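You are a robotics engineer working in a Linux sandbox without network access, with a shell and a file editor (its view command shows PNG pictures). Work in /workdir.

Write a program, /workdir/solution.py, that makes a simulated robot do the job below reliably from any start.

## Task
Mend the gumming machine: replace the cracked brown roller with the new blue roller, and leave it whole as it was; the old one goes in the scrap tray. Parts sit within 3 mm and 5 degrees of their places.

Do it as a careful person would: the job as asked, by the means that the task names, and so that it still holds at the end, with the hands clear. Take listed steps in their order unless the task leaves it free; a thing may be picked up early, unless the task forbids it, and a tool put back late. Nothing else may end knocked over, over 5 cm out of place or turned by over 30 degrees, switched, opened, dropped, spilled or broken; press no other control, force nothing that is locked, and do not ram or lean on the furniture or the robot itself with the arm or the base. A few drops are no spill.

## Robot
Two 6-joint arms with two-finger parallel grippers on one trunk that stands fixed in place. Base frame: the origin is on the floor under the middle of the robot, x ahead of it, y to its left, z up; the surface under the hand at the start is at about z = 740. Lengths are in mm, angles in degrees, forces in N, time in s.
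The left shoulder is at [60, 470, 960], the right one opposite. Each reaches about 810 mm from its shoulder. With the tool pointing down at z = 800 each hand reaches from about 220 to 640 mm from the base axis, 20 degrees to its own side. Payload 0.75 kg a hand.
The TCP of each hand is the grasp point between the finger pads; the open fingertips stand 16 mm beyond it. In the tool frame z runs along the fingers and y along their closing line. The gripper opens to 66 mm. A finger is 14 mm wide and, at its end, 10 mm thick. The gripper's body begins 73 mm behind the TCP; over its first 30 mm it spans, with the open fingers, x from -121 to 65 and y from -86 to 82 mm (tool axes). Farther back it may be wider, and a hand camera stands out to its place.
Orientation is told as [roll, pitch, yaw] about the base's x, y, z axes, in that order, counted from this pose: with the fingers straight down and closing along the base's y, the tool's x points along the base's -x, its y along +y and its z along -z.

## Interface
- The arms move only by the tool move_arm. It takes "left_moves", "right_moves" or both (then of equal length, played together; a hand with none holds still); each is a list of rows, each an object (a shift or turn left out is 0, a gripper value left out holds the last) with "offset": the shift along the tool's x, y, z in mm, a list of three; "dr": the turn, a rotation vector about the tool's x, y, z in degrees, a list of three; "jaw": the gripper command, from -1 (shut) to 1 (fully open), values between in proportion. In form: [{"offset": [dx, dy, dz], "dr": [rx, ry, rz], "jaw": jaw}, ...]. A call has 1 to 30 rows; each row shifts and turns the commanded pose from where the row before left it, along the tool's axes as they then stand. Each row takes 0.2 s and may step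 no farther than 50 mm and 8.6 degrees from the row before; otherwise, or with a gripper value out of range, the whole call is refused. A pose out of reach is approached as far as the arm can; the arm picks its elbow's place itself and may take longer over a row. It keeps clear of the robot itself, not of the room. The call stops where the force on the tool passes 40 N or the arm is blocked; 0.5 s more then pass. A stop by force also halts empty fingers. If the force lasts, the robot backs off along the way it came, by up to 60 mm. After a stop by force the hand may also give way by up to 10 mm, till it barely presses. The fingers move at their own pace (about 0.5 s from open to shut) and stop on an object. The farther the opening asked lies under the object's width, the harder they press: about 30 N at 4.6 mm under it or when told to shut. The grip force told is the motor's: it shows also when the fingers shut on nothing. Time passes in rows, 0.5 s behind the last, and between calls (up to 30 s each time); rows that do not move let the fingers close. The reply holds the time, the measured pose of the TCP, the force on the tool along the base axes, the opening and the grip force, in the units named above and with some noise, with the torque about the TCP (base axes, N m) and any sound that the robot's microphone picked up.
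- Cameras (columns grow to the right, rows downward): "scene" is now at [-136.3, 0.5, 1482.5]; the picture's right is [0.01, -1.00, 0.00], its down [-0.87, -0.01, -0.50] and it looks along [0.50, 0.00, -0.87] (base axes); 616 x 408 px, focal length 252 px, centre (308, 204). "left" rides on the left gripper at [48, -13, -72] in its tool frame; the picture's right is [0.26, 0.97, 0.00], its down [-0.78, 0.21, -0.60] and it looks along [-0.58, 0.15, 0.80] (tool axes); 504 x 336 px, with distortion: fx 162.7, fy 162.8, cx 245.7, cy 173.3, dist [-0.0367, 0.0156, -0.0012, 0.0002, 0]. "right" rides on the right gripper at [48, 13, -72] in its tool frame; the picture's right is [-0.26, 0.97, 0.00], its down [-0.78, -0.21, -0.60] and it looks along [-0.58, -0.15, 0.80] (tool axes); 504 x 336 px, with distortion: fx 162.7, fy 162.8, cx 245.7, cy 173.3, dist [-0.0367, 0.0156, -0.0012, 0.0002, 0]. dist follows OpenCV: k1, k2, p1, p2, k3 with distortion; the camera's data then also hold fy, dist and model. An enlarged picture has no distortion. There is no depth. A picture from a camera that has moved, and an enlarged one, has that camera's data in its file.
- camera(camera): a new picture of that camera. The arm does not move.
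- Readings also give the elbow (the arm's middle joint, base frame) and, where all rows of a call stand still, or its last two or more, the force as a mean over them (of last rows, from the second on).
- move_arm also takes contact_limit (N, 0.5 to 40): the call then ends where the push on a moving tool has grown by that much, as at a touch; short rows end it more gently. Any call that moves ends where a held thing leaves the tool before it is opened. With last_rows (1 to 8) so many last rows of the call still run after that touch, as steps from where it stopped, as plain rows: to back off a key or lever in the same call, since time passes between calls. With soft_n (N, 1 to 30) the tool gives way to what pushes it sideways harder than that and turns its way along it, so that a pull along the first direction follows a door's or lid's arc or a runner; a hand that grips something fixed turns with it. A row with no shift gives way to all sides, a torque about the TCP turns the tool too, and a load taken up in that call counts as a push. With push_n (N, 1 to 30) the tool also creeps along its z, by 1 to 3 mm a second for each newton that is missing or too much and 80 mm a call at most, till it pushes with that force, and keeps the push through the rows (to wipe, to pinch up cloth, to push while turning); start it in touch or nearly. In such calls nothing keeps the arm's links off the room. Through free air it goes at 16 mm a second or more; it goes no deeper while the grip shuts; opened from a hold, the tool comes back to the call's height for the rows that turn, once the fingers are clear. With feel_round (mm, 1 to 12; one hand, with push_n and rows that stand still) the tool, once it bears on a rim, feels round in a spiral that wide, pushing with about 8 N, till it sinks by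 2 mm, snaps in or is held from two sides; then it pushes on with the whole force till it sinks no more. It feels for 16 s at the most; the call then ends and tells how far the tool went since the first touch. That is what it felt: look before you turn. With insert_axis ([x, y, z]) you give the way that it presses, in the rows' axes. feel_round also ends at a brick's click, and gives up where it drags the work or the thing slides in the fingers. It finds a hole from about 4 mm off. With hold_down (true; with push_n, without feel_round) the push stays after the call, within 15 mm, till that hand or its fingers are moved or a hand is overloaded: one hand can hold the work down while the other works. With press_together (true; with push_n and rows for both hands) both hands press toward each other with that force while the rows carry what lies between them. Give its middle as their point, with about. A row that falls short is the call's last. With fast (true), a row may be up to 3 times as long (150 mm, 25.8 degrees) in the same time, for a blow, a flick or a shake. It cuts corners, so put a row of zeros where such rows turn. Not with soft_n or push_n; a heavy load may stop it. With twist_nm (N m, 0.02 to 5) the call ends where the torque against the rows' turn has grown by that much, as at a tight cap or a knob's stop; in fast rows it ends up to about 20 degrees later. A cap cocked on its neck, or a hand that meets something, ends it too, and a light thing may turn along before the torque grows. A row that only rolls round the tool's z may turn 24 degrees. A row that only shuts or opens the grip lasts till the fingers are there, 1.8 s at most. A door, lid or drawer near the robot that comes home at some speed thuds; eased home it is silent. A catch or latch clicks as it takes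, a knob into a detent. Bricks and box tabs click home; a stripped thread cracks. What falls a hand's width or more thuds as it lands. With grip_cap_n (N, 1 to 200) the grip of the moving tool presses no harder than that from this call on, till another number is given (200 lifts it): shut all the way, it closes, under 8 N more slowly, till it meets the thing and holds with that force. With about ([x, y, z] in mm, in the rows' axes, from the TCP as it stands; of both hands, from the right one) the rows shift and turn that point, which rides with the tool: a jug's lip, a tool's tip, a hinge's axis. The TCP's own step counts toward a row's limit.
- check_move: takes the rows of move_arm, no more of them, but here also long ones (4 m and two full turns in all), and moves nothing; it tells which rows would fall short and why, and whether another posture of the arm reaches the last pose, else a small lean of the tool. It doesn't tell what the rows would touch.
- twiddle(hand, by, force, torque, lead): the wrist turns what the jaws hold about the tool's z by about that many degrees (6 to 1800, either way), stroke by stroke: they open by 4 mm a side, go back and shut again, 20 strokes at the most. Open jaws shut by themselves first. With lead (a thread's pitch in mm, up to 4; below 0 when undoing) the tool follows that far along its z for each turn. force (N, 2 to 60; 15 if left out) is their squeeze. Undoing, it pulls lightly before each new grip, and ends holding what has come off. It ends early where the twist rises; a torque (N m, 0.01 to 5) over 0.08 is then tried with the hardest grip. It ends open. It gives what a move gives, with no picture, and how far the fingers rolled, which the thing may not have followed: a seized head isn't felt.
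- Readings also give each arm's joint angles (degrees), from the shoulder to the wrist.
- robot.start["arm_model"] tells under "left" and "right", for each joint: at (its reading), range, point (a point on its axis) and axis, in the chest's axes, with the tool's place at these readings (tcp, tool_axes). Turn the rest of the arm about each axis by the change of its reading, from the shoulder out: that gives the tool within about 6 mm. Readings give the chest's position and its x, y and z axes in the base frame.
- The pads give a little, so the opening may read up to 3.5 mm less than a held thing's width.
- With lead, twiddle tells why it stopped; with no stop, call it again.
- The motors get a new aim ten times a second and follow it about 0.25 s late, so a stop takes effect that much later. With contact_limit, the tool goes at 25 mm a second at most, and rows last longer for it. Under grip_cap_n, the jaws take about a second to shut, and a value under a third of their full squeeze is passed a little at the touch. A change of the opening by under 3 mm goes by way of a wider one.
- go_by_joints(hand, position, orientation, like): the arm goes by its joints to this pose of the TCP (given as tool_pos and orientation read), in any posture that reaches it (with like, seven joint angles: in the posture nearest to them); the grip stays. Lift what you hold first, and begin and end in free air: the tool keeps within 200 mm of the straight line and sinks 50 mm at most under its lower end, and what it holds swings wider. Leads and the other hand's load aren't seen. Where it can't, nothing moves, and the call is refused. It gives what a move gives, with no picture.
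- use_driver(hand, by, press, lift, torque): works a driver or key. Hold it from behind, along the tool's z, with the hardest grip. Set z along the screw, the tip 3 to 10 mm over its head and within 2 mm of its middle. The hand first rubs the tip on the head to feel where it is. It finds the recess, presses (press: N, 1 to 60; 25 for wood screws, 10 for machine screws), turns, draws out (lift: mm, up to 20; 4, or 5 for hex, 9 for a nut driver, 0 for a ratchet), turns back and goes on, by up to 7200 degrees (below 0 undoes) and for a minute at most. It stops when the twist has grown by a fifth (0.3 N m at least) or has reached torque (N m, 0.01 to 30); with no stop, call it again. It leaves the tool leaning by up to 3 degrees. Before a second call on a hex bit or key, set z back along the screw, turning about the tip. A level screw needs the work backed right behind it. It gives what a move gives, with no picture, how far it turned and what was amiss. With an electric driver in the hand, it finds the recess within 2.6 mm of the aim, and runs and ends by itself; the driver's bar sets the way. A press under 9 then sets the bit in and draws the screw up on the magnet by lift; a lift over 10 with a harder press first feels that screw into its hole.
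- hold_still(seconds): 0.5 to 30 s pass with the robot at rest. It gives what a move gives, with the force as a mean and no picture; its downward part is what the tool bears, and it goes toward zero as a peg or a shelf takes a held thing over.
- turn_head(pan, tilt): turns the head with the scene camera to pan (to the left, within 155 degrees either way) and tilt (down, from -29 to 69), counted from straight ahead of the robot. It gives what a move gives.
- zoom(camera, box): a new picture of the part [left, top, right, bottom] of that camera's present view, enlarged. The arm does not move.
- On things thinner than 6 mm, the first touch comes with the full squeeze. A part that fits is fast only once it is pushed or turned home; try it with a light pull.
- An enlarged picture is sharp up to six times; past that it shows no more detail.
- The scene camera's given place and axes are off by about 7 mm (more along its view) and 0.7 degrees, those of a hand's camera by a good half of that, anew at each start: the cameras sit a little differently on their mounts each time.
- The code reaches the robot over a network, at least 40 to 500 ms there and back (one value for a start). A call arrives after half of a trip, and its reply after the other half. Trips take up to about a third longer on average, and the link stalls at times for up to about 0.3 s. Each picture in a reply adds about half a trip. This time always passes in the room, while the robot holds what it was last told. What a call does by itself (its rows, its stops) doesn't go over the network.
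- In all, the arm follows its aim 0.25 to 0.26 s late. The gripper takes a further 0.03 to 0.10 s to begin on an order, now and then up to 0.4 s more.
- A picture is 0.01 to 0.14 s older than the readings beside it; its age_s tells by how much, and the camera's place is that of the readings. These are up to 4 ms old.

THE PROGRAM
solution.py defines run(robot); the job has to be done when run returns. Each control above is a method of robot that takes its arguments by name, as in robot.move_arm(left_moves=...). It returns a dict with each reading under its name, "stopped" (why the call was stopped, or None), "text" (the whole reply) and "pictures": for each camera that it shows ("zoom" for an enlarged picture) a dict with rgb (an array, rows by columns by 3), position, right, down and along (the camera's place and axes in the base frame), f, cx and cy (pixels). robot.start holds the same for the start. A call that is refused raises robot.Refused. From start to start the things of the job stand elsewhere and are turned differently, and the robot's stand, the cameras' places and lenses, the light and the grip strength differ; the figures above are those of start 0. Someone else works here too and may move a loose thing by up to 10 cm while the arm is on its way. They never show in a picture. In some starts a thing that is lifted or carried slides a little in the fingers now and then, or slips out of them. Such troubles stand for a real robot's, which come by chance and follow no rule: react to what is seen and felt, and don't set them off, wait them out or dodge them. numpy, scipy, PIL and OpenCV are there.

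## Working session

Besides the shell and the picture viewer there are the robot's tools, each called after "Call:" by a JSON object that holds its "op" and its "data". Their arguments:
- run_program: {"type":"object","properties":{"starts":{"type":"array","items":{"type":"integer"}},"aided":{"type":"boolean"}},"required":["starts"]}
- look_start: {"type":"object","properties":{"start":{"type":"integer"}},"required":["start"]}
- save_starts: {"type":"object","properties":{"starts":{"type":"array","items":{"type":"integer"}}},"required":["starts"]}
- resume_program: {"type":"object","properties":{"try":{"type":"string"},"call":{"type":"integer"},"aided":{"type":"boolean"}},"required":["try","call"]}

Start 0 reads:
time: 0.0
left_tool_pos: [344.4, 78.4, 1006.9]
left_orientation: [1.1, 0.9, -0.2]
left_ft_force: [-0.3, 1.0, -0.5]
left_moment: [-0.02, -0.01, -0.02]
left_opening: 65.8
left_grasp_force: 0.1
left_joint angles: [54.0, 26.9, 0.0, 62.0, 0.1, 92.6, 53.8]
left_elbow: [173.2, 318.3, 1201.5]
right_tool_pos: [345.4, -327.3, 1053.0]
right_orientation: [-0.5, 1.0, 0.2]
right_ft_force: [0.0, -0.5, 0.4]
right_moment: [0.04, 0.0, 0.0]
right_opening: 66.0
right_grasp_force: 0.1
right_joint angles: [26.6, -6.8, 0.0, 99.2, 0.0, 88.7, 26.4]
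right_elbow: [80.5, -460.8, 1263.9]
chest position: [0.1, -0.1, 959.9]
chest axes: [[1.0, 0.0, 0.0], [0.0, 1.0, 0.0], [0.0, 0.0, 1.0]]
head pan, tilt: [0.4, 60.0]
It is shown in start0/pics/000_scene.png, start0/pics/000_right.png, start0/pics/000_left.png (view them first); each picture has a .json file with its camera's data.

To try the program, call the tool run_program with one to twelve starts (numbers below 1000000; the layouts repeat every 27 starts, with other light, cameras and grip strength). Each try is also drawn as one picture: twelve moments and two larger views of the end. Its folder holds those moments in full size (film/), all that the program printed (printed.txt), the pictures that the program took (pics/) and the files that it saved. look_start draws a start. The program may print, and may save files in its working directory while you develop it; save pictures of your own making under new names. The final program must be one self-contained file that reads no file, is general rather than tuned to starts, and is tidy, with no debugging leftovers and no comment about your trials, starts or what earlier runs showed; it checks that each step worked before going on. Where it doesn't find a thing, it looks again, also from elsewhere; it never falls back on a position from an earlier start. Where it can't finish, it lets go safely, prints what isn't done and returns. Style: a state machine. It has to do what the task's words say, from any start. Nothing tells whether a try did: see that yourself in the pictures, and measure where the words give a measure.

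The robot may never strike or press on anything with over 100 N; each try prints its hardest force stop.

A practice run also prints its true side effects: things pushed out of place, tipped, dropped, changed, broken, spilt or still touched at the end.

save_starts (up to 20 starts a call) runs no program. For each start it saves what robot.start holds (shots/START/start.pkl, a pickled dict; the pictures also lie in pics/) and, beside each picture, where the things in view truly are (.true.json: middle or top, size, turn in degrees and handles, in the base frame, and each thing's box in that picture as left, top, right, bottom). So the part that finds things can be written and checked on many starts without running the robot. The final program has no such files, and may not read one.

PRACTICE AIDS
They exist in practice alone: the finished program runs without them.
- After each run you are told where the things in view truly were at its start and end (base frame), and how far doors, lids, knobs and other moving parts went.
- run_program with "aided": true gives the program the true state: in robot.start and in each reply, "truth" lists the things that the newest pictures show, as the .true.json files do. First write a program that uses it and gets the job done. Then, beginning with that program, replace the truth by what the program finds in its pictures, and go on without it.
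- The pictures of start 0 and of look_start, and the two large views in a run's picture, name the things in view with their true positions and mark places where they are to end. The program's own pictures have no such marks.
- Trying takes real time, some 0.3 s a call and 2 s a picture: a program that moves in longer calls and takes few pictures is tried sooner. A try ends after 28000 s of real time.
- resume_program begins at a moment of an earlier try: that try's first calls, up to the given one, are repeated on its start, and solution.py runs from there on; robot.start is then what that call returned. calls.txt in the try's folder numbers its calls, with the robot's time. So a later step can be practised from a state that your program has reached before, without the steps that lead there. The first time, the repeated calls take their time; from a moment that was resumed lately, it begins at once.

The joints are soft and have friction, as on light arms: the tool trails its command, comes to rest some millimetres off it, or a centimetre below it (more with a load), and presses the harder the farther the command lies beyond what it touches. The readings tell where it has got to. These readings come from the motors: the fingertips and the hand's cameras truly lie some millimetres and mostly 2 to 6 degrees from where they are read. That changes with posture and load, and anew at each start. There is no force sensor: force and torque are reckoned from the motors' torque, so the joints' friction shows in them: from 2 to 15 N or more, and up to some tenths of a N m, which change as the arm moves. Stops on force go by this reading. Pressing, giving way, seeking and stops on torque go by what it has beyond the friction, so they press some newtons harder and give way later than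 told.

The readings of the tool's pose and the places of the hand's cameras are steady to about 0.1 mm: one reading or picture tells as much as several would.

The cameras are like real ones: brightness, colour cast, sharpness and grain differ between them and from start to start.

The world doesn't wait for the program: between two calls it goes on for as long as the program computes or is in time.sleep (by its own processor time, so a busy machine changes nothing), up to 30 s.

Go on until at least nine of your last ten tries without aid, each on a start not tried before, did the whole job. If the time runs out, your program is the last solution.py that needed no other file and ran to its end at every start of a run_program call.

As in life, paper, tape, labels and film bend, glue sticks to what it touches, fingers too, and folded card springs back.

```bash
cd /workdir; ls -laR . | head -50; cat start0/pics/*.json; nproc; python3 -c "import cv2, scipy, numpy; print(cv2.__version__, scipy.__version__, numpy.__version__)"
```

```text
.:
total 16
drwxr-xr-x  4 agent agent 4096 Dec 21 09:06 .
drwxr-xr-x 22 root  root  4096 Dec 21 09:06 ..
drwxr-xr-x  2 agent agent 4096 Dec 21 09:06 pics
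drwxr-xr-x  3 agent agent 4096 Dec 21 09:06 start0

./pics:
total 8
drwxr-xr-x 2 agent agent 4096 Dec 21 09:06 .
drwxr-xr-x 4 agent agent 4096 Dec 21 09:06 ..

./start0:
total 12
drwxr-xr-x 3 agent agent 4096 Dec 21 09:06 .
drwxr-xr-x 4 agent agent 4096 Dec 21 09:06 ..
drwxr-xr-x 2 agent agent 4096 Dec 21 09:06 pics

./start0/pics:
total 772
drwxr-xr-x 2 agent agent   4096 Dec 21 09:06 .
drwxr-xr-x 3 agent agent   4096 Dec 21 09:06 ..
-rw-r--r-- 1 agent agent    273 Jan  1  1970 000_left.json
-rw-r--r-- 1 agent agent 214369 Jan  1  1970 000_left.png
-rw-r--r-- 1 agent agent    278 Jan  1  1970 000_right.json
-rw-r--r-- 1 agent agent 210183 Jan  1  1970 000_right.png
-rw-r--r-- 1 agent agent    192 Jan  1  1970 000_scene.json
-rw-r--r-- 1 agent agent 336191 Jan  1  1970 000_scene.png
{"position": [297.9, 64.8, 1079.5], "right": [-0.2533, 0.9671, 0.0221], "down": [0.7848, 0.192, 0.5893], "along": [0.5657, 0.1667, -0.8076], "f": 162.7, "cx": 245.7, "cy": 173.3, "fy": 162.8, "dist": [-0.0367, 0.0156, -0.0012, 0.0002, 0], "model": "radial", "age_s": 0.097}{"position": [298.3, -313.9, 1125.2], "right": [0.2527, 0.9674, -0.0127], "down": [0.7861, -0.1977, 0.5857], "along": [0.5641, -0.1579, -0.8104], "f": 162.7, "cx": 245.7, "cy": 173.3, "fy": 162.8, "dist": [-0.0367, 0.0156, -0.0012, 0.0002, 0], "model": "radial", "age_s": 0.075}{"position": [-136.3, 0.5, 1482.5], "right": [0.0065, -1.0, 0.0], "down": [-0.8657, -0.0056, -0.5006], "along": [0.5006, 0.0033, -0.8657], "f": 252.4, "cx": 308.0, "cy": 204.0, "age_s": 0.105}2
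4.12.0 1.16.1 2.3.5
```

View /workdir/start0/pics/000_scene.png

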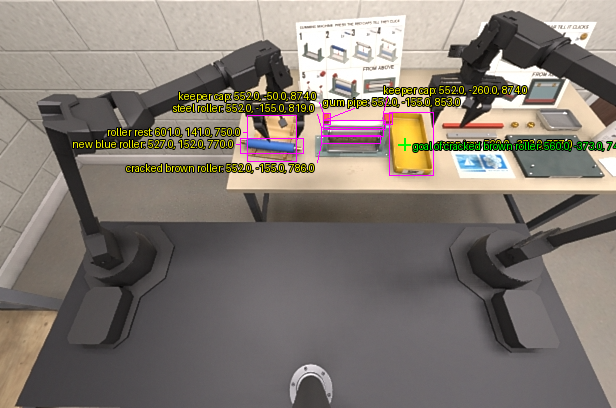

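View /workdir/start0/pics/000_right.png

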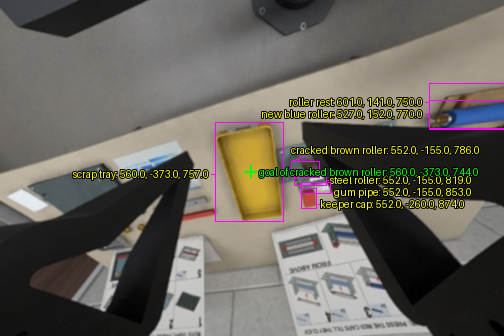

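View /workdir/start0/pics/000_left.png

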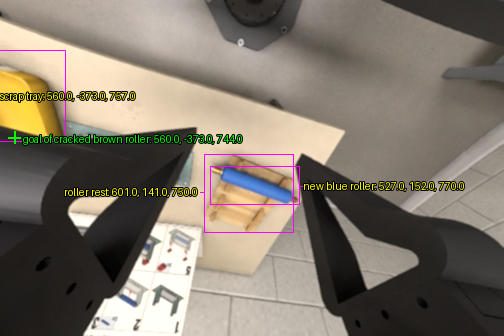

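Call:
{"op": "save_starts", "data": {"starts": [0,1,2,3,4,5,6,7,8,9,10,11,12,13,14,15,16,17,18,19]}}

```text
shots/0: start.pkl, pics/000_scene.true.json, pics/000_right.true.json, pics/000_left.true.json
shots/1: start.pkl, pics/000_scene.true.json, pics/000_right.true.json, pics/000_left.true.json
shots/2: start.pkl, pics/000_scene.true.json, pics/000_right.true.json, pics/000_left.true.json
shots/3: start.pkl, pics/000_scene.true.json, pics/000_right.true.json, pics/000_left.true.json
shots/4: start.pkl, pics/000_scene.true.json, pics/000_right.true.json, pics/000_left.true.json
shots/5: start.pkl, pics/000_scene.true.json, pics/000_right.true.json, pics/000_left.true.json
shots/6: start.pkl, pics/000_scene.true.json, pics/000_right.true.json, pics/000_left.true.json
shots/7: start.pkl, pics/000_scene.true.json, pics/000_right.true.json, pics/000_left.true.json
shots/8: start.pkl, pics/000_scene.true.json, pics/000_right.true.json, pics/000_left.true.json
shots/9: start.pkl, pics/000_scene.true.json, pics/000_right.true.json, pics/000_left.true.json
shots/10: start.pkl, pics/000_scene.true.json, pics/000_right.true.json, pics/000_left.true.json
shots/11: start.pkl, pics/000_scene.true.json, pics/000_right.true.json, pics/000_left.true.json
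shots/12: start.pkl, pics/000_scene.true.json, pics/000_right.true.json, pics/000_left.true.json
shots/13: start.pkl, pics/000_scene.true.json, pics/000_right.true.json, pics/000_left.true.json
shots/14: start.pkl, pics/000_scene.true.json, pics/000_right.true.json, pics/000_left.true.json
shots/15: start.pkl, pics/000_scene.true.json, pics/000_right.true.json, pics/000_left.true.json
shots/16: start.pkl, pics/000_scene.true.json, pics/000_right.true.json, pics/000_left.true.json
shots/17: start.pkl, pics/000_scene.true.json, pics/000_right.true.json, pics/000_left.true.json
shots/18: start.pkl, pics/000_scene.true.json, pics/000_right.true.json, pics/000_left.true.json
shots/19: start.pkl, pics/000_scene.true.json, pics/000_right.true.json, pics/000_left.true.json
```

```bash
cd /workdir; cat > solution.py <<'EOF'
def run(robot):
    print(robot.start.keys())
    print(robot.start['text'])
    print(robot.start['arm_model'])
    print(dir(robot))
    r = robot.zoom(camera='scene', box=[290, 10, 410, 100])
    print(r['text'])
    print(r['pictures']['zoom']['rgb'].shape)
    r = robot.zoom(camera='scene', box=[300, 100, 410, 175])
    r = robot.zoom(camera='scene', box=[225, 110, 325, 175])
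    r = robot.zoom(camera='scene', box=[290, 10, 360, 60])
    r = robot.zoom(camera='scene', box=[345, 10, 415, 60])
    r = robot.zoom(camera='scene', box=[290, 55, 360, 105])
    r = robot.zoom(camera='scene', box=[345, 55, 415, 105])
    r = robot.camera(camera='left')
    print(r)
EOF
```

```text
(no output)
```

Call:
{"op": "run_program", "data": {"starts": [0], "aided": true}}

```text
start 0: the program ran to its end; ended at 5 s after 8 calls; force stops 0; side effects: none; picture: runs/002_start0/film.png
truly, at the start (base frame, mm): new blue roller middle [527.0, 152.0, 770.0], turned -99.0 degrees; steel roller middle [552.0, -155.0, 819.0], turned -90.0 degrees; gum pipe middle [552.0, -155.0, 853.0], turned -90.0 degrees; keeper cap middle [552.0, -50.0, 874.0], turned -90.0 degrees; keeper cap middle [552.0, -260.0, 874.0], turned -90.0 degrees; cracked brown roller middle [552.0, -155.0, 786.0], turned -90.0 degrees; scrap top [560.0, -373.0, 744.0], turned -95.0 degrees; roller rest middle [601.0, 141.0, 750.0], turned -99.0 degrees; scrap tray middle [560.0, -373.0, 757.0], turned -95.0 degrees
truly, at the end (base frame, mm): new blue roller middle [527.0, 152.0, 770.0], turned -99.0 degrees; steel roller middle [552.0, -155.0, 819.0], turned -90.0 degrees; gum pipe middle [552.0, -155.0, 853.0], turned -90.0 degrees; keeper cap middle [552.0, -50.0, 874.0], turned -90.0 degrees; keeper cap middle [552.0, -260.0, 874.0], turned -90.0 degrees; cracked brown roller middle [552.0, -155.0, 786.0], turned -90.0 degrees; scrap top [560.0, -373.0, 744.0], turned -95.0 degrees; roller rest middle [601.0, 141.0, 750.0], turned -99.0 degrees; scrap tray middle [560.0, -373.0, 757.0], turned -95.0 degrees
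752.0, 788.0]}, {'name': 'steel roller', 'centre': [552.0, -155.0, 819.0], 'size': [240.0, 30.0, 30.0], 'yaw': -90.0, 'tilt': 0, 'foot_top_z': [804.0, 834.0]}, {'name': 'gum pipe', 'centre': [552.0, -155.0, 853.0], 'size': [226.0, 28.0, 18.0], 'yaw': -90.0, 'tilt': 0, 'foot_top_z': [844.0, 862.0]}, {'name': 'keeper cap', 'centre': [552.0, -50.0, 874.0], 'size': [24.0, 38.0, 24.0], 'yaw': -90.0, 'tilt': 0, 'foot_top_z': [862.0, 886.0]}, {'name': 'keeper cap', 'centre': [552.0, -260.0, 874.0], 'size': [24.0, 38.0, 24.0], 'yaw': -90.0, 'tilt': 0, 'foot_top_z': [862.0, 886.0]}, {'name': 'cracked brown roller', 'centre': [552.0, -155.0, 786.0], 'size': [240.0, 36.0, 36.0], 'yaw': -90.0, 'tilt': 0, 'foot_top_z': [768.0, 804.0]}, {'name': 'scrap', 'top': [560.0, -373.0, 744.0], 'size': [124.0, 284.0], 'yaw': -95.0}, {'name': 'roller rest', 'centre': [601.0, 141.0, 750.0], 'size': [170.0, 230.0, 21.0], 'yaw': -99.0, 'tilt': 0, 'foot_top_z': [740.0, 761.0]}, {'name': 'scrap tray', 'centre': [560.0, -373.0, 757.0], 'size': [130.0, 290.0, 35.0], 'yaw': -95.0, 'tilt': 0, 'foot_top_z': [740.0, 775.0]}], 'pictures': {'left': {'position': array([ 298.1,   64.9, 1079.7]), 'right': array([-0.2534,  0.9671,  0.0251]), 'down': array([0.7842, 0.1901, 0.5907]), 'along': array([ 0.5665,  0.1694, -0.8064]), 'f': 162.7, 'cx': 245.7, 'cy': 173.3, 'fy': 162.8, 'dist': array([-0.0367,  0.0156, -0.0012,  0.0002,  0.    ]), 'model': 'radial', 'age_s': 0.08, 'rgb': array([[[144, 133, 122],
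        [145, 134, 123],
        [145, 133, 122],
        ...,
        [ 53,  53,  51],
        [ 56,  55,  54],
        [ 56,  56,  54]],

       [[145, 133, 123],
        [144, 132, 122],
        [144, 133, 122],
        ...,
        [ 45,  44,  42],
        [ 47,  46,  44],
        [ 51,  50,  49]],

       [[143, 131, 122],
        [143, 131, 121],
        [143, 131, 121],
        ...,
        [ 42,  41,  39],
        [ 44,  41,  40],
        [ 44,  42,  41]],

       ...,

       [[ 23,  21,  19],
        [ 23,  20,  19],
        [ 23,  21,  19],
        ...,
        [ 36,  33,  33],
        [ 37,  34,  33],
        [ 36,  34,  33]],

       [[ 22,  21,  20],
        [ 23,  20,  20],
        [ 24,  21,  20],
        ...,
        [ 36,  34,  33],
        [ 35,  33,  32],
        [ 35,  33,  32]],

       [[ 23,  23,  21],
        [ 24,  23,  21],
        [ 23,  20,  18],
        ...,
        [ 35,  33,  32],
        [ 35,  34,  33],
        [ 36,  34,  32]]], shape=(336, 504, 3), dtype=uint8)}}}
```

```bash
cd /workdir; ls -R runs/002_start0; head -c 6000 runs/002_start0/printed.txt; cat runs/002_start0/calls.txt; cat shots/0/pics/000_scene.true.json
```

```text
runs/002_start0:
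calls.txt
film
film.png
pics
printed.txt
solution.py

runs/002_start0/film:
00_0s.png
01_0s.png
02_0s.png
03_5s.png
04_5s.png
05_5s.png
06_5s.png
07_5s.png
08_5s.png
09_5s.png
10_5s.png
11_5s.png

runs/002_start0/pics:
000_left.json
000_left.png
000_right.json
000_right.png
000_scene.json
000_scene.png
001_zoom.json
001_zoom.png
002_zoom.json
002_zoom.png
003_zoom.json
003_zoom.png
004_zoom.json
004_zoom.png
005_zoom.json
005_zoom.png
006_zoom.json
006_zoom.png
007_zoom.json
007_zoom.png
008_left.json
008_left.png
dict_keys(['stopped', 'text', 'time', 'left_tool_pos', 'left_orientation', 'left_ft_force', 'left_moment', 'left_opening', 'left_grasp_force', 'left_joint angles', 'left_elbow', 'right_tool_pos', 'right_orientation', 'right_ft_force', 'right_moment', 'right_opening', 'right_grasp_force', 'right_joint angles', 'right_elbow', 'chest position', 'chest axes', 'head pan, tilt', 'truth', 'pictures', 'arm_model'])
time: 0.0
left_tool_pos: [344.4, 78.4, 1006.9]
left_orientation: [1.1, 0.9, -0.2]
left_ft_force: [-0.3, 1.0, -0.5]
left_moment: [-0.02, -0.01, -0.02]
left_opening: 65.8
left_grasp_force: 0.1
left_joint angles: [54.0, 26.9, 0.0, 62.0, 0.1, 92.6, 53.8]
left_elbow: [173.2, 318.3, 1201.5]
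right_tool_pos: [345.4, -327.3, 1053.0]
right_orientation: [-0.5, 1.0, 0.2]
right_ft_force: [0.0, -0.5, 0.4]
right_moment: [0.04, 0.0, 0.0]
right_opening: 66.0
right_grasp_force: 0.1
right_joint angles: [26.6, -6.8, 0.0, 99.2, 0.0, 88.7, 26.4]
right_elbow: [80.5, -460.8, 1263.9]
chest position: [0.1, -0.1, 959.9]
chest axes: [[1.0, 0.0, 0.0], [0.0, 1.0, 0.0], [0.0, 0.0, 1.0]]
head pan, tilt: [0.4, 60.0]
{'left': {'at': [53.99, 26.89, 0.0, 61.98, 0.07, 92.56, 53.78], 'range': [[-175.0, 175.0], [-104.0, 70.0], [0.0, 0.0], [2.0, 178.0], [-175.0, 175.0], [-105.0, 126.0], [-175.0, 175.0]], 'point': [[60.0, 470.0, -48.0], [60.0, 470.0, 0.0], [60.0, 470.0, 0.0], [171.0, 317.3, 240.6], [288.5, 155.5, 244.6], [347.3, 74.6, 246.6], [345.7, 76.7, 141.9]], 'axis': [[0.0, 0.0, -1.0], [0.8089, 0.5879, 0.0], [0.0, 0.0, 0.0], [0.8089, 0.5879, 0.0], [-0.5878, 0.8088, -0.0198], [0.809, 0.5879, -0.0013], [0.0157, -0.0195, 0.9997]], 'slides': [False, False, False, False, False, False, False], 'tcp': [344.3, 78.5, 46.9], 'tool_axes': [[-0.9999, 0.0029, 0.015], [0.0032, 0.9998, 0.0194], [-0.0149, 0.0195, -0.9997]]}, 'right': {'at': [26.59, -6.83, 0.0, 99.22, 0.0, 88.74, 26.38], 'range': [[-175.0, 175.0], [-104.0, 70.0], [0.0, 0.0], [2.0, 178.0], [-175.0, 175.0], [-105.0, 126.0], [-175.0, 175.0]], 'point': [[60.0, -470.0, -48.1], [60.0, -470.0, 0.0], [60.0, -470.0, 0.0], [81.0, -459.5, 305.0], [259.7, -370.1, 296.6], [349.0, -325.4, 292.4], [347.2, -326.3, 187.7]], 'axis': [[0.0, 0.0, 1.0], [-0.4475, 0.8943, 0.0], [0.0, 0.0, 0.0], [-0.4475, 0.8943, 0.0], [0.8935, 0.4471, -0.0417], [-0.4475, 0.8943, 0.0], [-0.0177, -0.0088, -0.9998]], 'slides': [False, False, False, False, False, False, False], 'tcp': [345.5, -327.1, 92.7], 'tool_axes': [[-0.9999, -0.0028, 0.0169], [-0.0029, 1.0, -0.0088], [-0.0169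, -0.0088, -0.9998]]}}
['Refused', '__class__', '__delattr__', '__dict__', '__dir__', '__doc__', '__eq__', '__firstlineno__', '__format__', '__ge__', '__getattr__', '__getattribute__', '__getstate__', '__gt__', '__hash__', '__init__', '__init_subclass__', '__le__', '__lt__', '__module__', '__ne__', '__new__', '__reduce__', '__reduce_ex__', '__repr__', '__setattr__', '__sizeof__', '__static_attributes__', '__str__', '__subclasshook__', '__weakref__', '_answer', '_n', 'start']
4.53 times; it has an f, cx and cy of its own
(408, 616, 3)
{'stopped': None, 'text': 'taken', 'taken': '', 'truth': [{'name': 'new blue roller', 'centre': [527.0, 152.0, 770.0], 'size': [240.0, 36.0, 36.0], 'yaw': -99.0, 'tilt': 0, 'foot_top_z': [752.0, 788.0]}, {'name': 'steel roller', 'centre': [552.0, -155.0, 819.0], 'size': [240.0, 30.0, 30.0], 'yaw': -90.0, 'tilt': 0, 'foot_top_z': [804.0, 834.0]}, {'name': 'gum pipe', 'centre': [552.0, -155.0, 853.0], 'size': [226.0, 28.0, 18.0], 'yaw': -90.0, 'tilt': 0, 'foot_top_z': [844.0, 862.0]}, {'name': 'keeper cap', 'centre': [552.0, -50.0, 874.0], 'size': [24.0, 38.0, 24.0], 'yaw': -90.0, 'tilt': 0, 'foot_top_z': [862.0, 886.0]}, {'name': 'keeper cap', 'centre': [552.0, -260.0, 874.0], 'size': [24.0, 38.0, 24.0], 'yaw': -90.0, 'tilt': 0, 'foot_top_z': [862.0, 886.0]}, {'name': 'cracked brown roller', 'centre': [552.0, -155.0, 786.0], 'size': [240.0, 36.0, 36.0], 'yaw': -90.0, 'tilt': 0, 'foot_top_z': [768.0, 804.0]}, {'name': 'scrap', 'top': [560.0, -373.0, 744.0], 'size': [124.0, 284.0], 'yaw': -95.0}, {'name': 'roller rest', 'centre': [601.0, 141.0, 750.0], 'size': [170.0, 230.0, 21.0], 'yaw': -99.0, 'tilt': 0, 'foot_top_z': [740.0, 761.0]}, {'name': 'scrap tray', 'centre': [560.0, -373.0, 757.0], 'size': [130.0, 290.0, 35.0], 'yaw': -95.0, 'tilt':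 0, 'foot_top_z': [740.0, 775.0]}], 'pictures': {'left': {'position': array([ 298.1,   64.9, 1079.7]), 'right': array([-0.2534,  0.9671,  0.0251]), 'down': array([0.7842, 0.1901, 0.5907]), 'along': array([ 0.5665,  0.1694, -0.8064]), 'f': 162.7, 'cx': 245.7, 'cy': 173.3, 'fy': 162.8, 'dist': array([-0.0367,  0.0156, -0.0012,  0.0002,  0.    ]), 'model': 'radial', 'age_s': 0.08, 'rgb': array([[[144, 133, 122],
        [145, 134, 123],
        [145, 133, 122],
        ...,
        [ 53,  53,  51],
        [ 56,  55,  54],
        [ 56,  56,  54]],

       [[145, 133, 123],
        [144, 132, 122],
        [144, 133, 122],
        ...,
        [ 45,  44,  42],
        [ 47,  46,  44],
        [ 51,  50,  49]],

       [[143, 131, 122],
        [143, 131, 121],
        [143, 131, 121],
        ...,
        [ 42,  41,  39],
        [ 44,  41,  40],
        [ 44,  42,  41]],

       ...,

       [[ 23,  21,  19],
        [ 23,  20,  19],
        [ 23,  21,  19],
        ...,
        [ 36,  33,  33],
        [ 37,  34,  33],
        [ 36,  34,  33]],

       [[ 22,  21,  20],
        [ 23,  20,  20],
        [ 24,  21,  20],
        ...,
        [ 36,  34,  33],
        [ 35,  33,  32],
        [ 35,  33,  32]],

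       [[ 23,  23,  21],
        [ 24,  23,  21],
        [ 23,  20,  18],
        ...,
        [ 35,  33,  32],
        [ 35,  34,  33],
        [ 36,  34,  32]]], shape=(336, 504, 3), dtype=uint8)}}}
1 0.3 s zoom
2 1.0 s zoom
3 1.6 s zoom
4 2.3 s zoom
5 3.0 s zoom
6 3.7 s zoom
7 4.3 s zoom
8 5.0 s camera
{"time_s": 0.0, "things": [{"name": "new blue roller", "centre": [527.0, 152.0, 770.0], "size": [240.0, 36.0, 36.0], "yaw": -99.0, "tilt": 0, "foot_top_z": [752.0, 788.0], "box": [240, 138, 303, 153]}, {"name": "steel roller", "centre": [552.0, -155.0, 819.0], "size": [240.0, 30.0, 30.0], "yaw": -90.0, "tilt": 0, "foot_top_z": [804.0, 834.0], "box": [321, 127, 383, 136]}, {"name": "gum pipe", "centre": [552.0, -155.0, 853.0], "size": [226.0, 28.0, 18.0], "yaw": -90.0, "tilt": 0, "foot_top_z": [844.0, 862.0], "box": [323, 120, 385, 129]}, {"name": "keeper cap", "centre": [552.0, -50.0, 874.0], "size": [24.0, 38.0, 24.0], "yaw": -90.0, "tilt": 0, "foot_top_z": [862.0, 886.0], "box": [323, 113, 330, 124]}, {"name": "keeper cap", "centre": [552.0, -260.0, 874.0], "size": [24.0, 38.0, 24.0], "yaw": -90.0, "tilt": 0, "foot_top_z": [862.0, 886.0], "box": [383, 113, 392, 124]}, {"name": "cracked brown roller", "centre": [552.0, -155.0, 786.0], "size": [240.0, 36.0, 36.0], "yaw": -90.0, "tilt": 0, "foot_top_z": [768.0, 804.0], "box": [321, 135, 380, 143]}, {"name": "scrap", "top": [560.0, -373.0, 744.0], "size": [124.0, 284.0], "yaw": -95.0}, {"name": "roller rest", "centre": [601.0, 141.0, 750.0], "size": [170.0, 230.0, 21.0], "yaw": -99.0, "tilt": 0, "foot_top_z": [740.0, 761.0], "box": [247, 115, 296, 161]}, {"name": "scrap tray", "centre": [560.0, -373.0, 757.0], "size": [130.0, 290.0, 35.0], "yaw": -95.0, "tilt": 0, "foot_top_z": [740.0, 775.0], "box": [389, 112, 433, 175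]}]}
```

View /workdir/runs/002_start0/film.png

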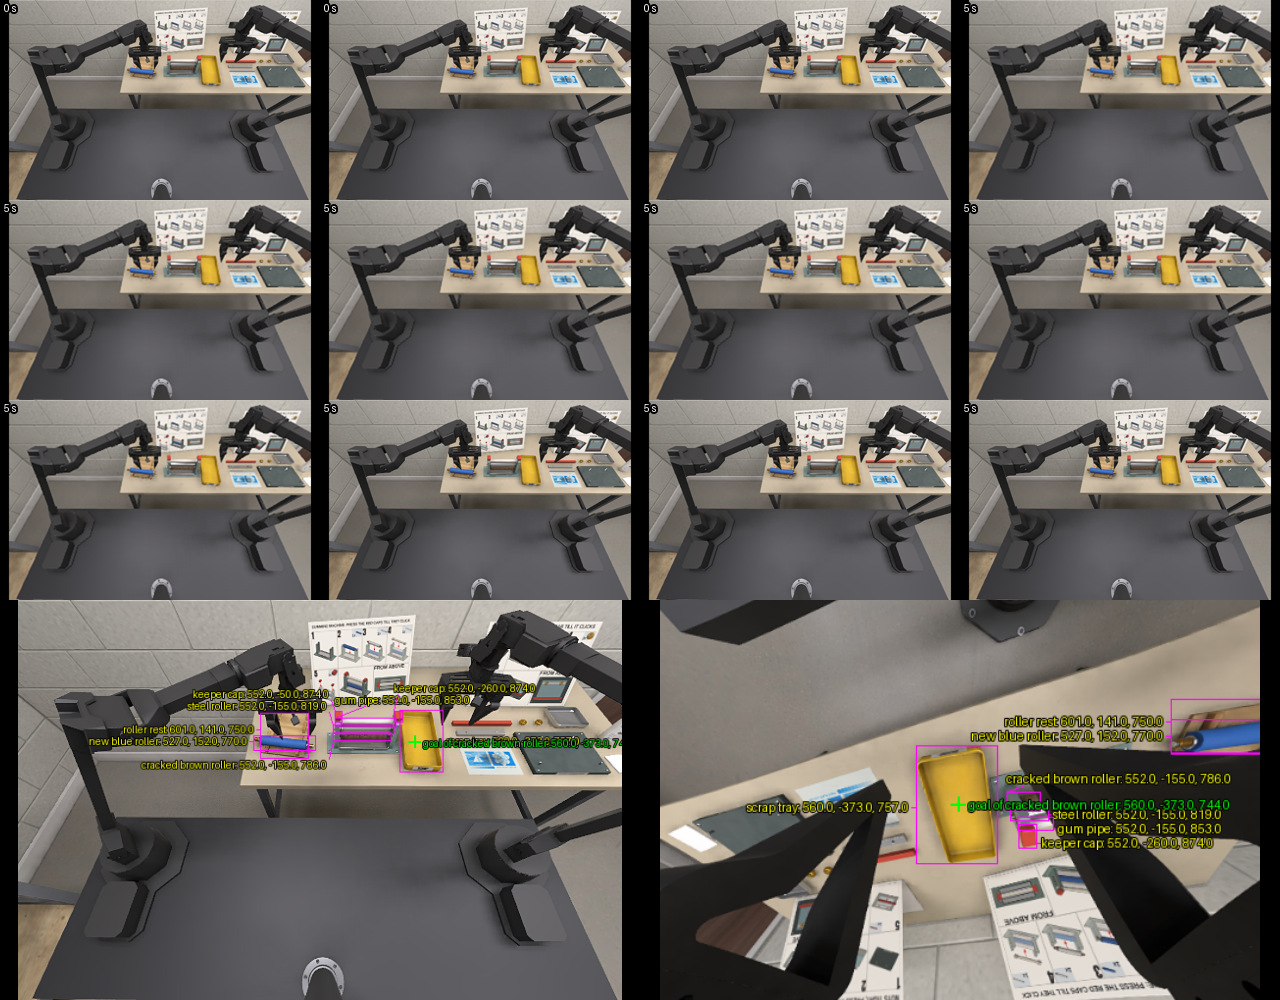

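View /workdir/runs/002_start0/pics/001_zoom.png

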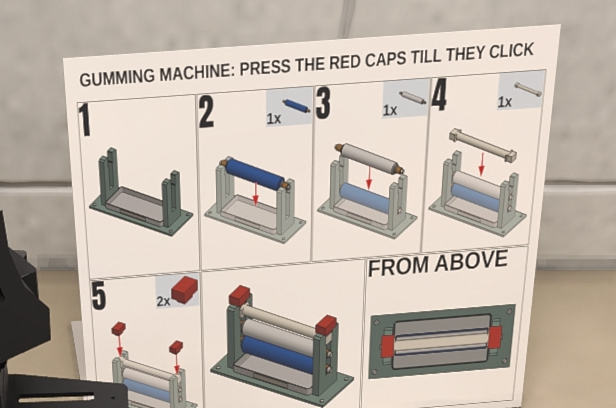

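View /workdir/runs/002_start0/pics/002_zoom.png

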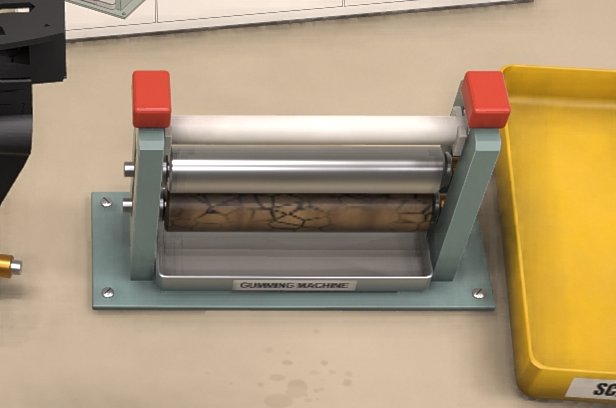

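View /workdir/runs/002_start0/pics/003_zoom.png

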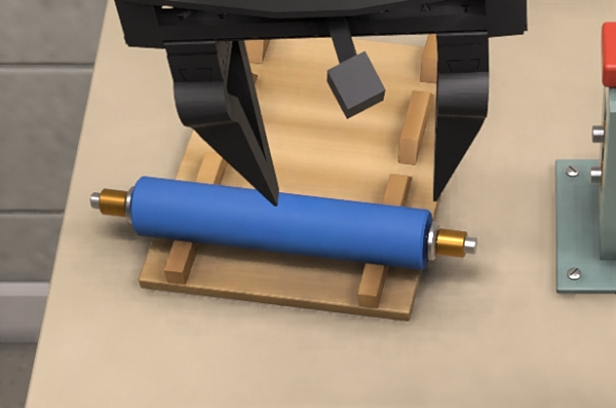

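```bash
cd /workdir; python3 -c "
from PIL import Image
ims=[Image.open(f'runs/002_start0/pics/00{i}_zoom.png') for i in (4,5,6,7)]
W,H=ims[0].size
o=Image.new('RGB',(2*W,2*H))
for i,im in enumerate(ims): o.paste(im,((i%2)*W,(i//2)*H))
o.save('pics/sheet.png')
"
python3 - <<'EOF'
import json
for s in range(20):
    t=json.load(open(f'/workdir/shots/{s}/pics/000_scene.true.json'))['things']
    import pickle
    st=pickle.load(open(f'/workdir/shots/{s}/start.pkl','rb'))
    print(s, st['left_tool_pos'], st['right_tool_pos'], st['head pan, tilt'])
    for x in t:
        if x['name']!='scrap': print('   ',x['name'],x['centre'],x['size'],x['yaw'])
EOF
```

```text
0 [344.4, 78.4, 1006.9] [345.4, -327.3, 1053.0] [0.4, 60.0]
    new blue roller [527.0, 152.0, 770.0] [240.0, 36.0, 36.0] -99.0
    steel roller [552.0, -155.0, 819.0] [240.0, 30.0, 30.0] -90.0
    gum pipe [552.0, -155.0, 853.0] [226.0, 28.0, 18.0] -90.0
    keeper cap [552.0, -50.0, 874.0] [24.0, 38.0, 24.0] -90.0
    keeper cap [552.0, -260.0, 874.0] [24.0, 38.0, 24.0] -90.0
    cracked brown roller [552.0, -155.0, 786.0] [240.0, 36.0, 36.0] -90.0
    roller rest [601.0, 141.0, 750.0] [170.0, 230.0, 21.0] -99.0
    scrap tray [560.0, -373.0, 757.0] [130.0, 290.0, 35.0] -95.0
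1 [373.8, 186.8, 1008.2] [330.2, -123.7, 1008.6] [2.2, 43.1]
    new blue roller [370.0, 186.0, 759.0] [240.0, 36.0, 36.0] -96.0
    steel roller [452.0, 45.0, 819.0] [240.0, 30.0, 30.0] -90.0
    gum pipe [452.0, 45.0, 853.0] [226.0, 28.0, 18.0] -90.0
    keeper cap [452.0, 150.0, 874.0] [24.0, 38.0, 24.0] -90.0
    keeper cap [452.0, -60.0, 874.0] [24.0, 38.0, 24.0] -90.0
    cracked brown roller [452.0, 45.0, 786.0] [240.0, 36.0, 36.0] -90.0
    scrap tray [462.0, -211.0, 757.0] [130.0, 290.0, 35.0] -102.0
    roller rest [468.0, 353.0, 750.0] [170.0, 230.0, 21.0] -96.0
    test plate [377.0, -433.0, 749.0] [200.0, 150.0, 18.0] -90.0
    head clamp bar [502.0, -433.0, 746.0] [190.0, 22.0, 13.0] -90.0
2 [338.8, 99.0, 1007.5] [320.5, -150.4, 1008.9] [1.4, 40.9]
    new blue roller [388.0, 254.0, 770.0] [240.0, 36.0, 36.0] -106.0
    steel roller [452.0, -55.0, 819.0] [240.0, 30.0, 30.0] -90.0
    gum pipe [452.0, -55.0, 853.0] [226.0, 28.0, 18.0] -90.0
    keeper cap [452.0, 50.0, 874.0] [24.0, 38.0, 24.0] -90.0
    keeper cap [452.0, -160.0, 874.0] [24.0, 38.0, 24.0] -90.0
    cracked brown roller [452.0, -55.0, 786.0] [240.0, 36.0, 36.0] -90.0
    roller rest [460.0, 233.0, 750.0] [170.0, 230.0, 21.0] -106.0
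    scrap tray [426.0, -293.0, 757.0] [130.0, 290.0, 35.0] -91.0
    leaflet [747.0, 54.0, 873.0] [420.0, 193.0, 265.0] -86.0
3 [287.8, 24.0, 1045.9] [373.4, -236.7, 1037.7] [-3.2, 45.9]
    new blue roller [400.0, 179.0, 767.0] [240.0, 36.0, 36.0] 27.0
    steel roller [452.0, -105.0, 819.0] [240.0, 30.0, 30.0] -90.0
    gum pipe [452.0, -105.0, 853.0] [226.0, 28.0, 18.0] -90.0
    keeper cap [452.0, 0.0, 874.0] [24.0, 38.0, 24.0] -90.0
    keeper cap [452.0, -210.0, 874.0] [24.0, 38.0, 24.0] -90.0
    cracked brown roller [452.0, -105.0, 786.0] [240.0, 36.0, 36.0] -90.0
    scrap tray [442.0, -386.0, 757.0] [130.0, 290.0, 35.0] -92.0
    roller rest [463.0, 178.0, 750.0] [170.0, 230.0, 21.0] -79.0
    leaflet [750.0, -160.0, 873.0] [420.0, 193.0, 265.0] -98.0
4 [349.7, 50.7, 1033.2] [342.8, -239.6, 1083.5] [-26.0, 46.6]
    new blue roller [360.0, 60.0, 758.0] [240.0, 36.0, 36.0] 78.0
    steel roller [452.0, -55.0, 819.0] [240.0, 30.0, 30.0] -90.0
    gum pipe [452.0, -55.0, 853.0] [226.0, 28.0, 18.0] -90.0
    keeper cap [452.0, 50.0, 874.0] [24.0, 38.0, 24.0] -90.0
    keeper cap [452.0, -160.0, 874.0] [24.0, 38.0, 24.0] -90.0
    cracked brown roller [452.0, -55.0, 786.0] [240.0, 36.0, 36.0] -90.0
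    roller rest [423.0, 267.0, 750.0] [170.0, 230.0, 21.0] -75.0
    scrap tray [552.0, -324.0, 757.0] [130.0, 290.0, 35.0] -89.0
    leaflet [741.0, 43.0, 873.0] [420.0, 193.0, 265.0] -80.0
5 [345.4, 70.4, 1006.8] [300.6, -186.0, 1079.1] [0.3, 54.4]
    new blue roller [327.0, 170.0, 766.0] [240.0, 36.0, 36.0] 96.0
    steel roller [452.0, -55.0, 819.0] [240.0, 30.0, 30.0] -90.0
    gum pipe [452.0, -55.0, 853.0] [226.0, 28.0, 18.0] -90.0
    keeper cap [452.0, 50.0, 874.0] [24.0, 38.0, 24.0] -90.0
    keeper cap [452.0, -160.0, 874.0] [24.0, 38.0, 24.0] -90.0
    cracked brown roller [452.0, -55.0, 786.0] [240.0, 36.0, 36.0] -90.0
    roller rest [399.0, 278.0, 750.0] [170.0, 230.0, 21.0] -91.0
    leaflet [688.0, 50.0, 873.0] [420.0, 193.0, 265.0] -81.0
    scrap tray [506.0, -305.0, 757.0] [130.0, 290.0, 35.0] -89.0
6 [341.6, 91.2, 1007.4] [325.5, -137.0, 1031.1] [2.0, 54.4]
    new blue roller [363.0, 107.0, 758.0] [240.0, 36.0, 36.0] -107.0
    steel roller [452.0, -5.0, 819.0] [240.0, 30.0, 30.0] -90.0
    gum pipe [452.0, -5.0, 853.0] [226.0, 28.0, 18.0] -90.0
    keeper cap [452.0, 100.0, 874.0] [24.0, 38.0, 24.0] -90.0
    keeper cap [452.0, -110.0, 874.0] [24.0, 38.0, 24.0] -90.0
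    cracked brown roller [452.0, -5.0, 786.0] [240.0, 36.0, 36.0] -90.0
    scrap tray [446.0, -234.0, 757.0] [130.0, 290.0, 35.0] -96.0
    roller rest [423.0, 299.0, 750.0] [170.0, 230.0, 21.0] -83.0
7 [333.1, 119.3, 1007.8] [309.0, -171.6, 1059.9] [9.6, 52.9]
    new blue roller [328.0, 79.0, 758.0] [240.0, 36.0, 36.0] -72.0
    steel roller [452.0, -55.0, 819.0] [240.0, 30.0, 30.0] -90.0
    gum pipe [452.0, -55.0, 853.0] [226.0, 28.0, 18.0] -90.0
    keeper cap [452.0, 50.0, 874.0] [24.0, 38.0, 24.0] -90.0
    keeper cap [452.0, -160.0, 874.0] [24.0, 38.0, 24.0] -90.0
    cracked brown roller [452.0, -55.0, 786.0] [240.0, 36.0, 36.0] -90.0
    roller rest [465.0, 181.0, 750.0] [170.0, 230.0, 21.0] -97.0
    scrap tray [475.0, -286.0, 757.0] [130.0, 290.0, 35.0] -83.0
    leaflet [731.0, 33.0, 873.0] [420.0, 193.0, 265.0] -89.0
8 [322.2, 146.1, 1056.6] [271.0, -101.2, 1086.1] [-13.6, 57.3]
    new blue roller [351.0, 90.0, 758.0] [240.0, 36.0, 36.0] 107.0
    steel roller [452.0, 45.0, 819.0] [240.0, 30.0, 30.0] -90.0
    gum pipe [452.0, 45.0, 853.0] [226.0, 28.0, 18.0] -90.0
    keeper cap [452.0, 150.0, 874.0] [24.0, 38.0, 24.0] -90.0
    keeper cap [452.0, -60.0, 874.0] [24.0, 38.0, 24.0] -90.0
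    cracked brown roller [452.0, 45.0, 786.0] [240.0, 36.0, 36.0] -90.0
    scrap tray [416.0, -224.0, 757.0] [130.0, 290.0, 35.0] -92.0
    roller rest [437.0, 373.0, 750.0] [170.0, 230.0, 21.0] -80.0
9 [345.7, 72.9, 1006.8] [362.2, -208.0, 1053.7] [-12.3, 42.8]
    new blue roller [425.0, 198.0, 767.0] [240.0, 36.0, 36.0] -18.0
    steel roller [452.0, -55.0, 819.0] [240.0, 30.0, 30.0] -90.0
    gum pipe [452.0, -55.0, 853.0] [226.0, 28.0, 18.0] -90.0
    keeper cap [452.0, 50.0, 874.0] [24.0, 38.0, 24.0] -90.0
    keeper cap [452.0, -160.0, 874.0] [24.0, 38.0, 24.0] -90.0
    cracked brown roller [452.0, -55.0, 786.0] [240.0, 36.0, 36.0] -90.0
    roller rest [446.0, 228.0, 750.0] [170.0, 230.0, 21.0] -108.0
    scrap tray [517.0, -299.0, 757.0] [130.0, 290.0, 35.0] -107.0
    leaflet [756.0, 42.0, 873.0] [420.0, 193.0, 265.0] -92.0
    test plate [377.0, -533.0, 749.0] [200.0, 150.0, 18.0] -90.0
10 [330.8, 123.0, 1008.4] [335.3, -109.6, 1032.4] [13.2, 48.3]
    new blue roller [397.0, 302.0, 767.0] [240.0, 36.0, 36.0] -15.0
    steel roller [452.0, -5.0, 819.0] [240.0, 30.0, 30.0] -90.0
    gum pipe [452.0, -5.0, 853.0] [226.0, 28.0, 18.0] -90.0
    keeper cap [452.0, 100.0, 874.0] [24.0, 38.0, 24.0] -90.0
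    keeper cap [452.0, -110.0, 874.0] [24.0, 38.0, 24.0] -90.0
    cracked brown roller [452.0, -5.0, 786.0] [240.0, 36.0, 36.0] -90.0
    roller rest [433.0, 293.0, 750.0] [170.0, 230.0, 21.0] -112.0
    scrap tray [492.0, -292.0, 757.0] [130.0, 290.0, 35.0] -87.0
    leaflet [695.0, 55.0, 873.0] [420.0, 193.0, 265.0] -92.0
11 [339.5, 98.9, 1031.4] [260.8, -124.9, 1080.9] [-9.7, 46.1]
    new blue roller [469.0, 263.0, 767.0] [240.0, 36.0, 36.0] -11.0
    steel roller [452.0, -55.0, 819.0] [240.0, 30.0, 30.0] -90.0
    gum pipe [452.0, -55.0, 853.0] [226.0, 28.0, 18.0] -90.0
    keeper cap [452.0, 50.0, 874.0] [24.0, 38.0, 24.0] -90.0
    keeper cap [452.0, -160.0, 874.0] [24.0, 38.0, 24.0] -90.0
    cracked brown roller [452.0, -55.0, 786.0] [240.0, 36.0, 36.0] -90.0
    roller rest [448.0, 261.0, 750.0] [170.0, 230.0, 21.0] -97.0
    scrap tray [430.0, -303.0, 757.0] [130.0, 290.0, 35.0] -82.0
12 [332.5, 120.6, 1007.8] [400.8, -211.9, 1008.9] [3.0, 44.1]
    new blue roller [472.0, 117.0, 758.0] [240.0, 36.0, 36.0] -180.0
    steel roller [452.0, -55.0, 819.0] [240.0, 30.0, 30.0] -90.0
    gum pipe [452.0, -55.0, 853.0] [226.0, 28.0, 18.0] -90.0
    keeper cap [452.0, 50.0, 874.0] [24.0, 38.0, 24.0] -90.0
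    keeper cap [452.0, -160.0, 874.0] [24.0, 38.0, 24.0] -90.0
    cracked brown roller [452.0, -55.0, 786.0] [240.0, 36.0, 36.0] -90.0
    scrap tray [427.0, -281.0, 757.0] [130.0, 290.0, 35.0] -100.0
    roller rest [510.0, 267.0, 750.0] [170.0, 230.0, 21.0] -87.0
    leaflet [724.0, -113.0, 873.0] [420.0, 193.0, 265.0] -88.0
    test plate [377.0, -533.0, 749.0] [200.0, 150.0, 18.0] -90.0
    head clamp bar [502.0, -533.0, 746.0] [190.0, 22.0, 13.0] -90.0
13 [349.5, 45.9, 1006.5] [291.1, -201.4, 1117.0] [-4.2, 44.6]
    new blue roller [388.0, 167.0, 767.0] [240.0, 36.0, 36.0] -156.0
    steel roller [452.0, -105.0, 819.0] [240.0, 30.0, 30.0] -90.0
    gum pipe [452.0, -105.0, 853.0] [226.0, 28.0, 18.0] -90.0
    keeper cap [452.0, 0.0, 874.0] [24.0, 38.0, 24.0] -90.0
    keeper cap [452.0, -210.0, 874.0] [24.0, 38.0, 24.0] -90.0
    cracked brown roller [452.0, -105.0, 786.0] [240.0, 36.0, 36.0] -90.0
    roller rest [412.0, 149.0, 750.0] [170.0, 230.0, 21.0] -72.0
    scrap tray [454.0, -395.0, 757.0] [130.0, 290.0, 35.0] -88.0
14 [272.2, 99.1, 1081.4] [266.7, -112.3, 1060.4] [-18.4, 47.5]
    new blue roller [521.0, 183.0, 758.0] [240.0, 36.0, 36.0] -156.0
    steel roller [452.0, -5.0, 819.0] [240.0, 30.0, 30.0] -90.0
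    gum pipe [452.0, -5.0, 853.0] [226.0, 28.0, 18.0] -90.0
    keeper cap [452.0, 100.0, 874.0] [24.0, 38.0, 24.0] -90.0
    keeper cap [452.0, -110.0, 874.0] [24.0, 38.0, 24.0] -90.0
    cracked brown roller [452.0, -5.0, 786.0] [240.0, 36.0, 36.0] -90.0
    scrap tray [430.0, -256.0, 757.0] [130.0, 290.0, 35.0] -104.0
    roller rest [426.0, 291.0, 750.0] [170.0, 230.0, 21.0] -75.0
15 [287.9, -15.5, 1005.8] [338.4, -331.1, 1069.5] [3.5, 60.6]
    new blue roller [343.0, -39.0, 761.0] [240.0, 36.0, 36.0] -117.0
    steel roller [452.0, -155.0, 819.0] [240.0, 30.0, 30.0] -90.0
    gum pipe [452.0, -155.0, 853.0] [226.0, 28.0, 18.0] -90.0
    keeper cap [452.0, -50.0, 874.0] [24.0, 38.0, 24.0] -90.0
    keeper cap [452.0, -260.0, 874.0] [24.0, 38.0, 24.0] -90.0
    cracked brown roller [452.0, -155.0, 786.0] [240.0, 36.0, 36.0] -90.0
    roller rest [443.0, 118.0, 750.0] [170.0, 230.0, 21.0] -106.0
    scrap tray [440.0, -378.0, 757.0] [130.0, 290.0, 35.0] -94.0
    test plate [377.0, -633.0, 749.0] [200.0, 150.0, 18.0] -90.0
16 [337.3, 104.3, 1008.0] [323.2, -265.4, 1109.7] [5.7, 50.3]
    new blue roller [419.0, 235.0, 770.0] [240.0, 36.0, 36.0] -106.0
    steel roller [452.0, -105.0, 819.0] [240.0, 30.0, 30.0] -90.0
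    gum pipe [452.0, -105.0, 853.0] [226.0, 28.0, 18.0] -90.0
    keeper cap [452.0, 0.0, 874.0] [24.0, 38.0, 24.0] -90.0
    keeper cap [452.0, -210.0, 874.0] [24.0, 38.0, 24.0] -90.0
    cracked brown roller [452.0, -105.0, 786.0] [240.0, 36.0, 36.0] -90.0
    roller rest [491.0, 214.0, 750.0] [170.0, 230.0, 21.0] -106.0
    scrap tray [450.0, -352.0, 757.0] [130.0, 290.0, 35.0] -91.0
17 [331.3, 125.2, 1054.4] [327.9, -131.4, 1008.8] [7.6, 60.6]
    new blue roller [452.0, 314.0, 767.0] [240.0, 36.0, 36.0] 175.0
    steel roller [402.0, -5.0, 819.0] [240.0, 30.0, 30.0] -90.0
    gum pipe [402.0, -5.0, 853.0] [226.0, 28.0, 18.0] -90.0
    keeper cap [402.0, 100.0, 874.0] [24.0, 38.0, 24.0] -90.0
    keeper cap [402.0, -110.0, 874.0] [24.0, 38.0, 24.0] -90.0
    cracked brown roller [402.0, -5.0, 786.0] [240.0, 36.0, 36.0] -90.0
    scrap tray [413.0, -282.0, 757.0] [130.0, 290.0, 35.0] -90.0
    roller rest [421.0, 308.0, 750.0] [170.0, 230.0, 21.0] -96.0
    test plate [327.0, -483.0, 749.0] [200.0, 150.0, 18.0] -90.0
    leaflet [710.0, 47.0, 873.0] [420.0, 193.0, 265.0] -81.0
18 [266.2, 115.0, 1089.7] [373.1, -187.2, 1008.3] [-13.4, 51.6]
    new blue roller [454.0, 225.0, 767.0] [240.0, 36.0, 36.0] 24.0
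    steel roller [452.0, -5.0, 819.0] [240.0, 30.0, 30.0] -90.0
    gum pipe [452.0, -5.0, 853.0] [226.0, 28.0, 18.0] -90.0
    keeper cap [452.0, 100.0, 874.0] [24.0, 38.0, 24.0] -90.0
    keeper cap [452.0, -110.0, 874.0] [24.0, 38.0, 24.0] -90.0
    cracked brown roller [452.0, -5.0, 786.0] [240.0, 36.0, 36.0] -90.0
    scrap tray [500.0, -231.0, 757.0] [130.0, 290.0, 35.0] -92.0
    test plate [377.0, -483.0, 749.0] [200.0, 150.0, 18.0] -90.0
    head clamp bar [502.0, -483.0, 746.0] [190.0, 22.0, 13.0] -90.0
    roller rest [470.0, 246.0, 750.0] [170.0, 230.0, 21.0] -73.0
    tail clamp bar [557.0, -505.0, 747.0] [240.0, 18.0, 15.0] -90.0
19 [286.2, 43.3, 1069.9] [365.2, -273.5, 1066.3] [-2.5, 59.7]
    new blue roller [367.0, 178.0, 770.0] [240.0, 36.0, 36.0] -74.0
    steel roller [452.0, -105.0, 819.0] [240.0, 30.0, 30.0] -90.0
    gum pipe [452.0, -105.0, 853.0] [226.0, 28.0, 18.0] -90.0
    keeper cap [452.0, 0.0, 874.0] [24.0, 38.0, 24.0] -90.0
    keeper cap [452.0, -210.0, 874.0] [24.0, 38.0, 24.0] -90.0
    cracked brown roller [452.0, -105.0, 786.0] [240.0, 36.0, 36.0] -90.0
    scrap tray [441.0, -331.0, 757.0] [130.0, 290.0, 35.0] -90.0
    roller rest [440.0, 198.0, 750.0] [170.0, 230.0, 21.0] -74.0
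    test plate [377.0, -583.0, 749.0] [200.0, 150.0, 18.0] -90.0
```

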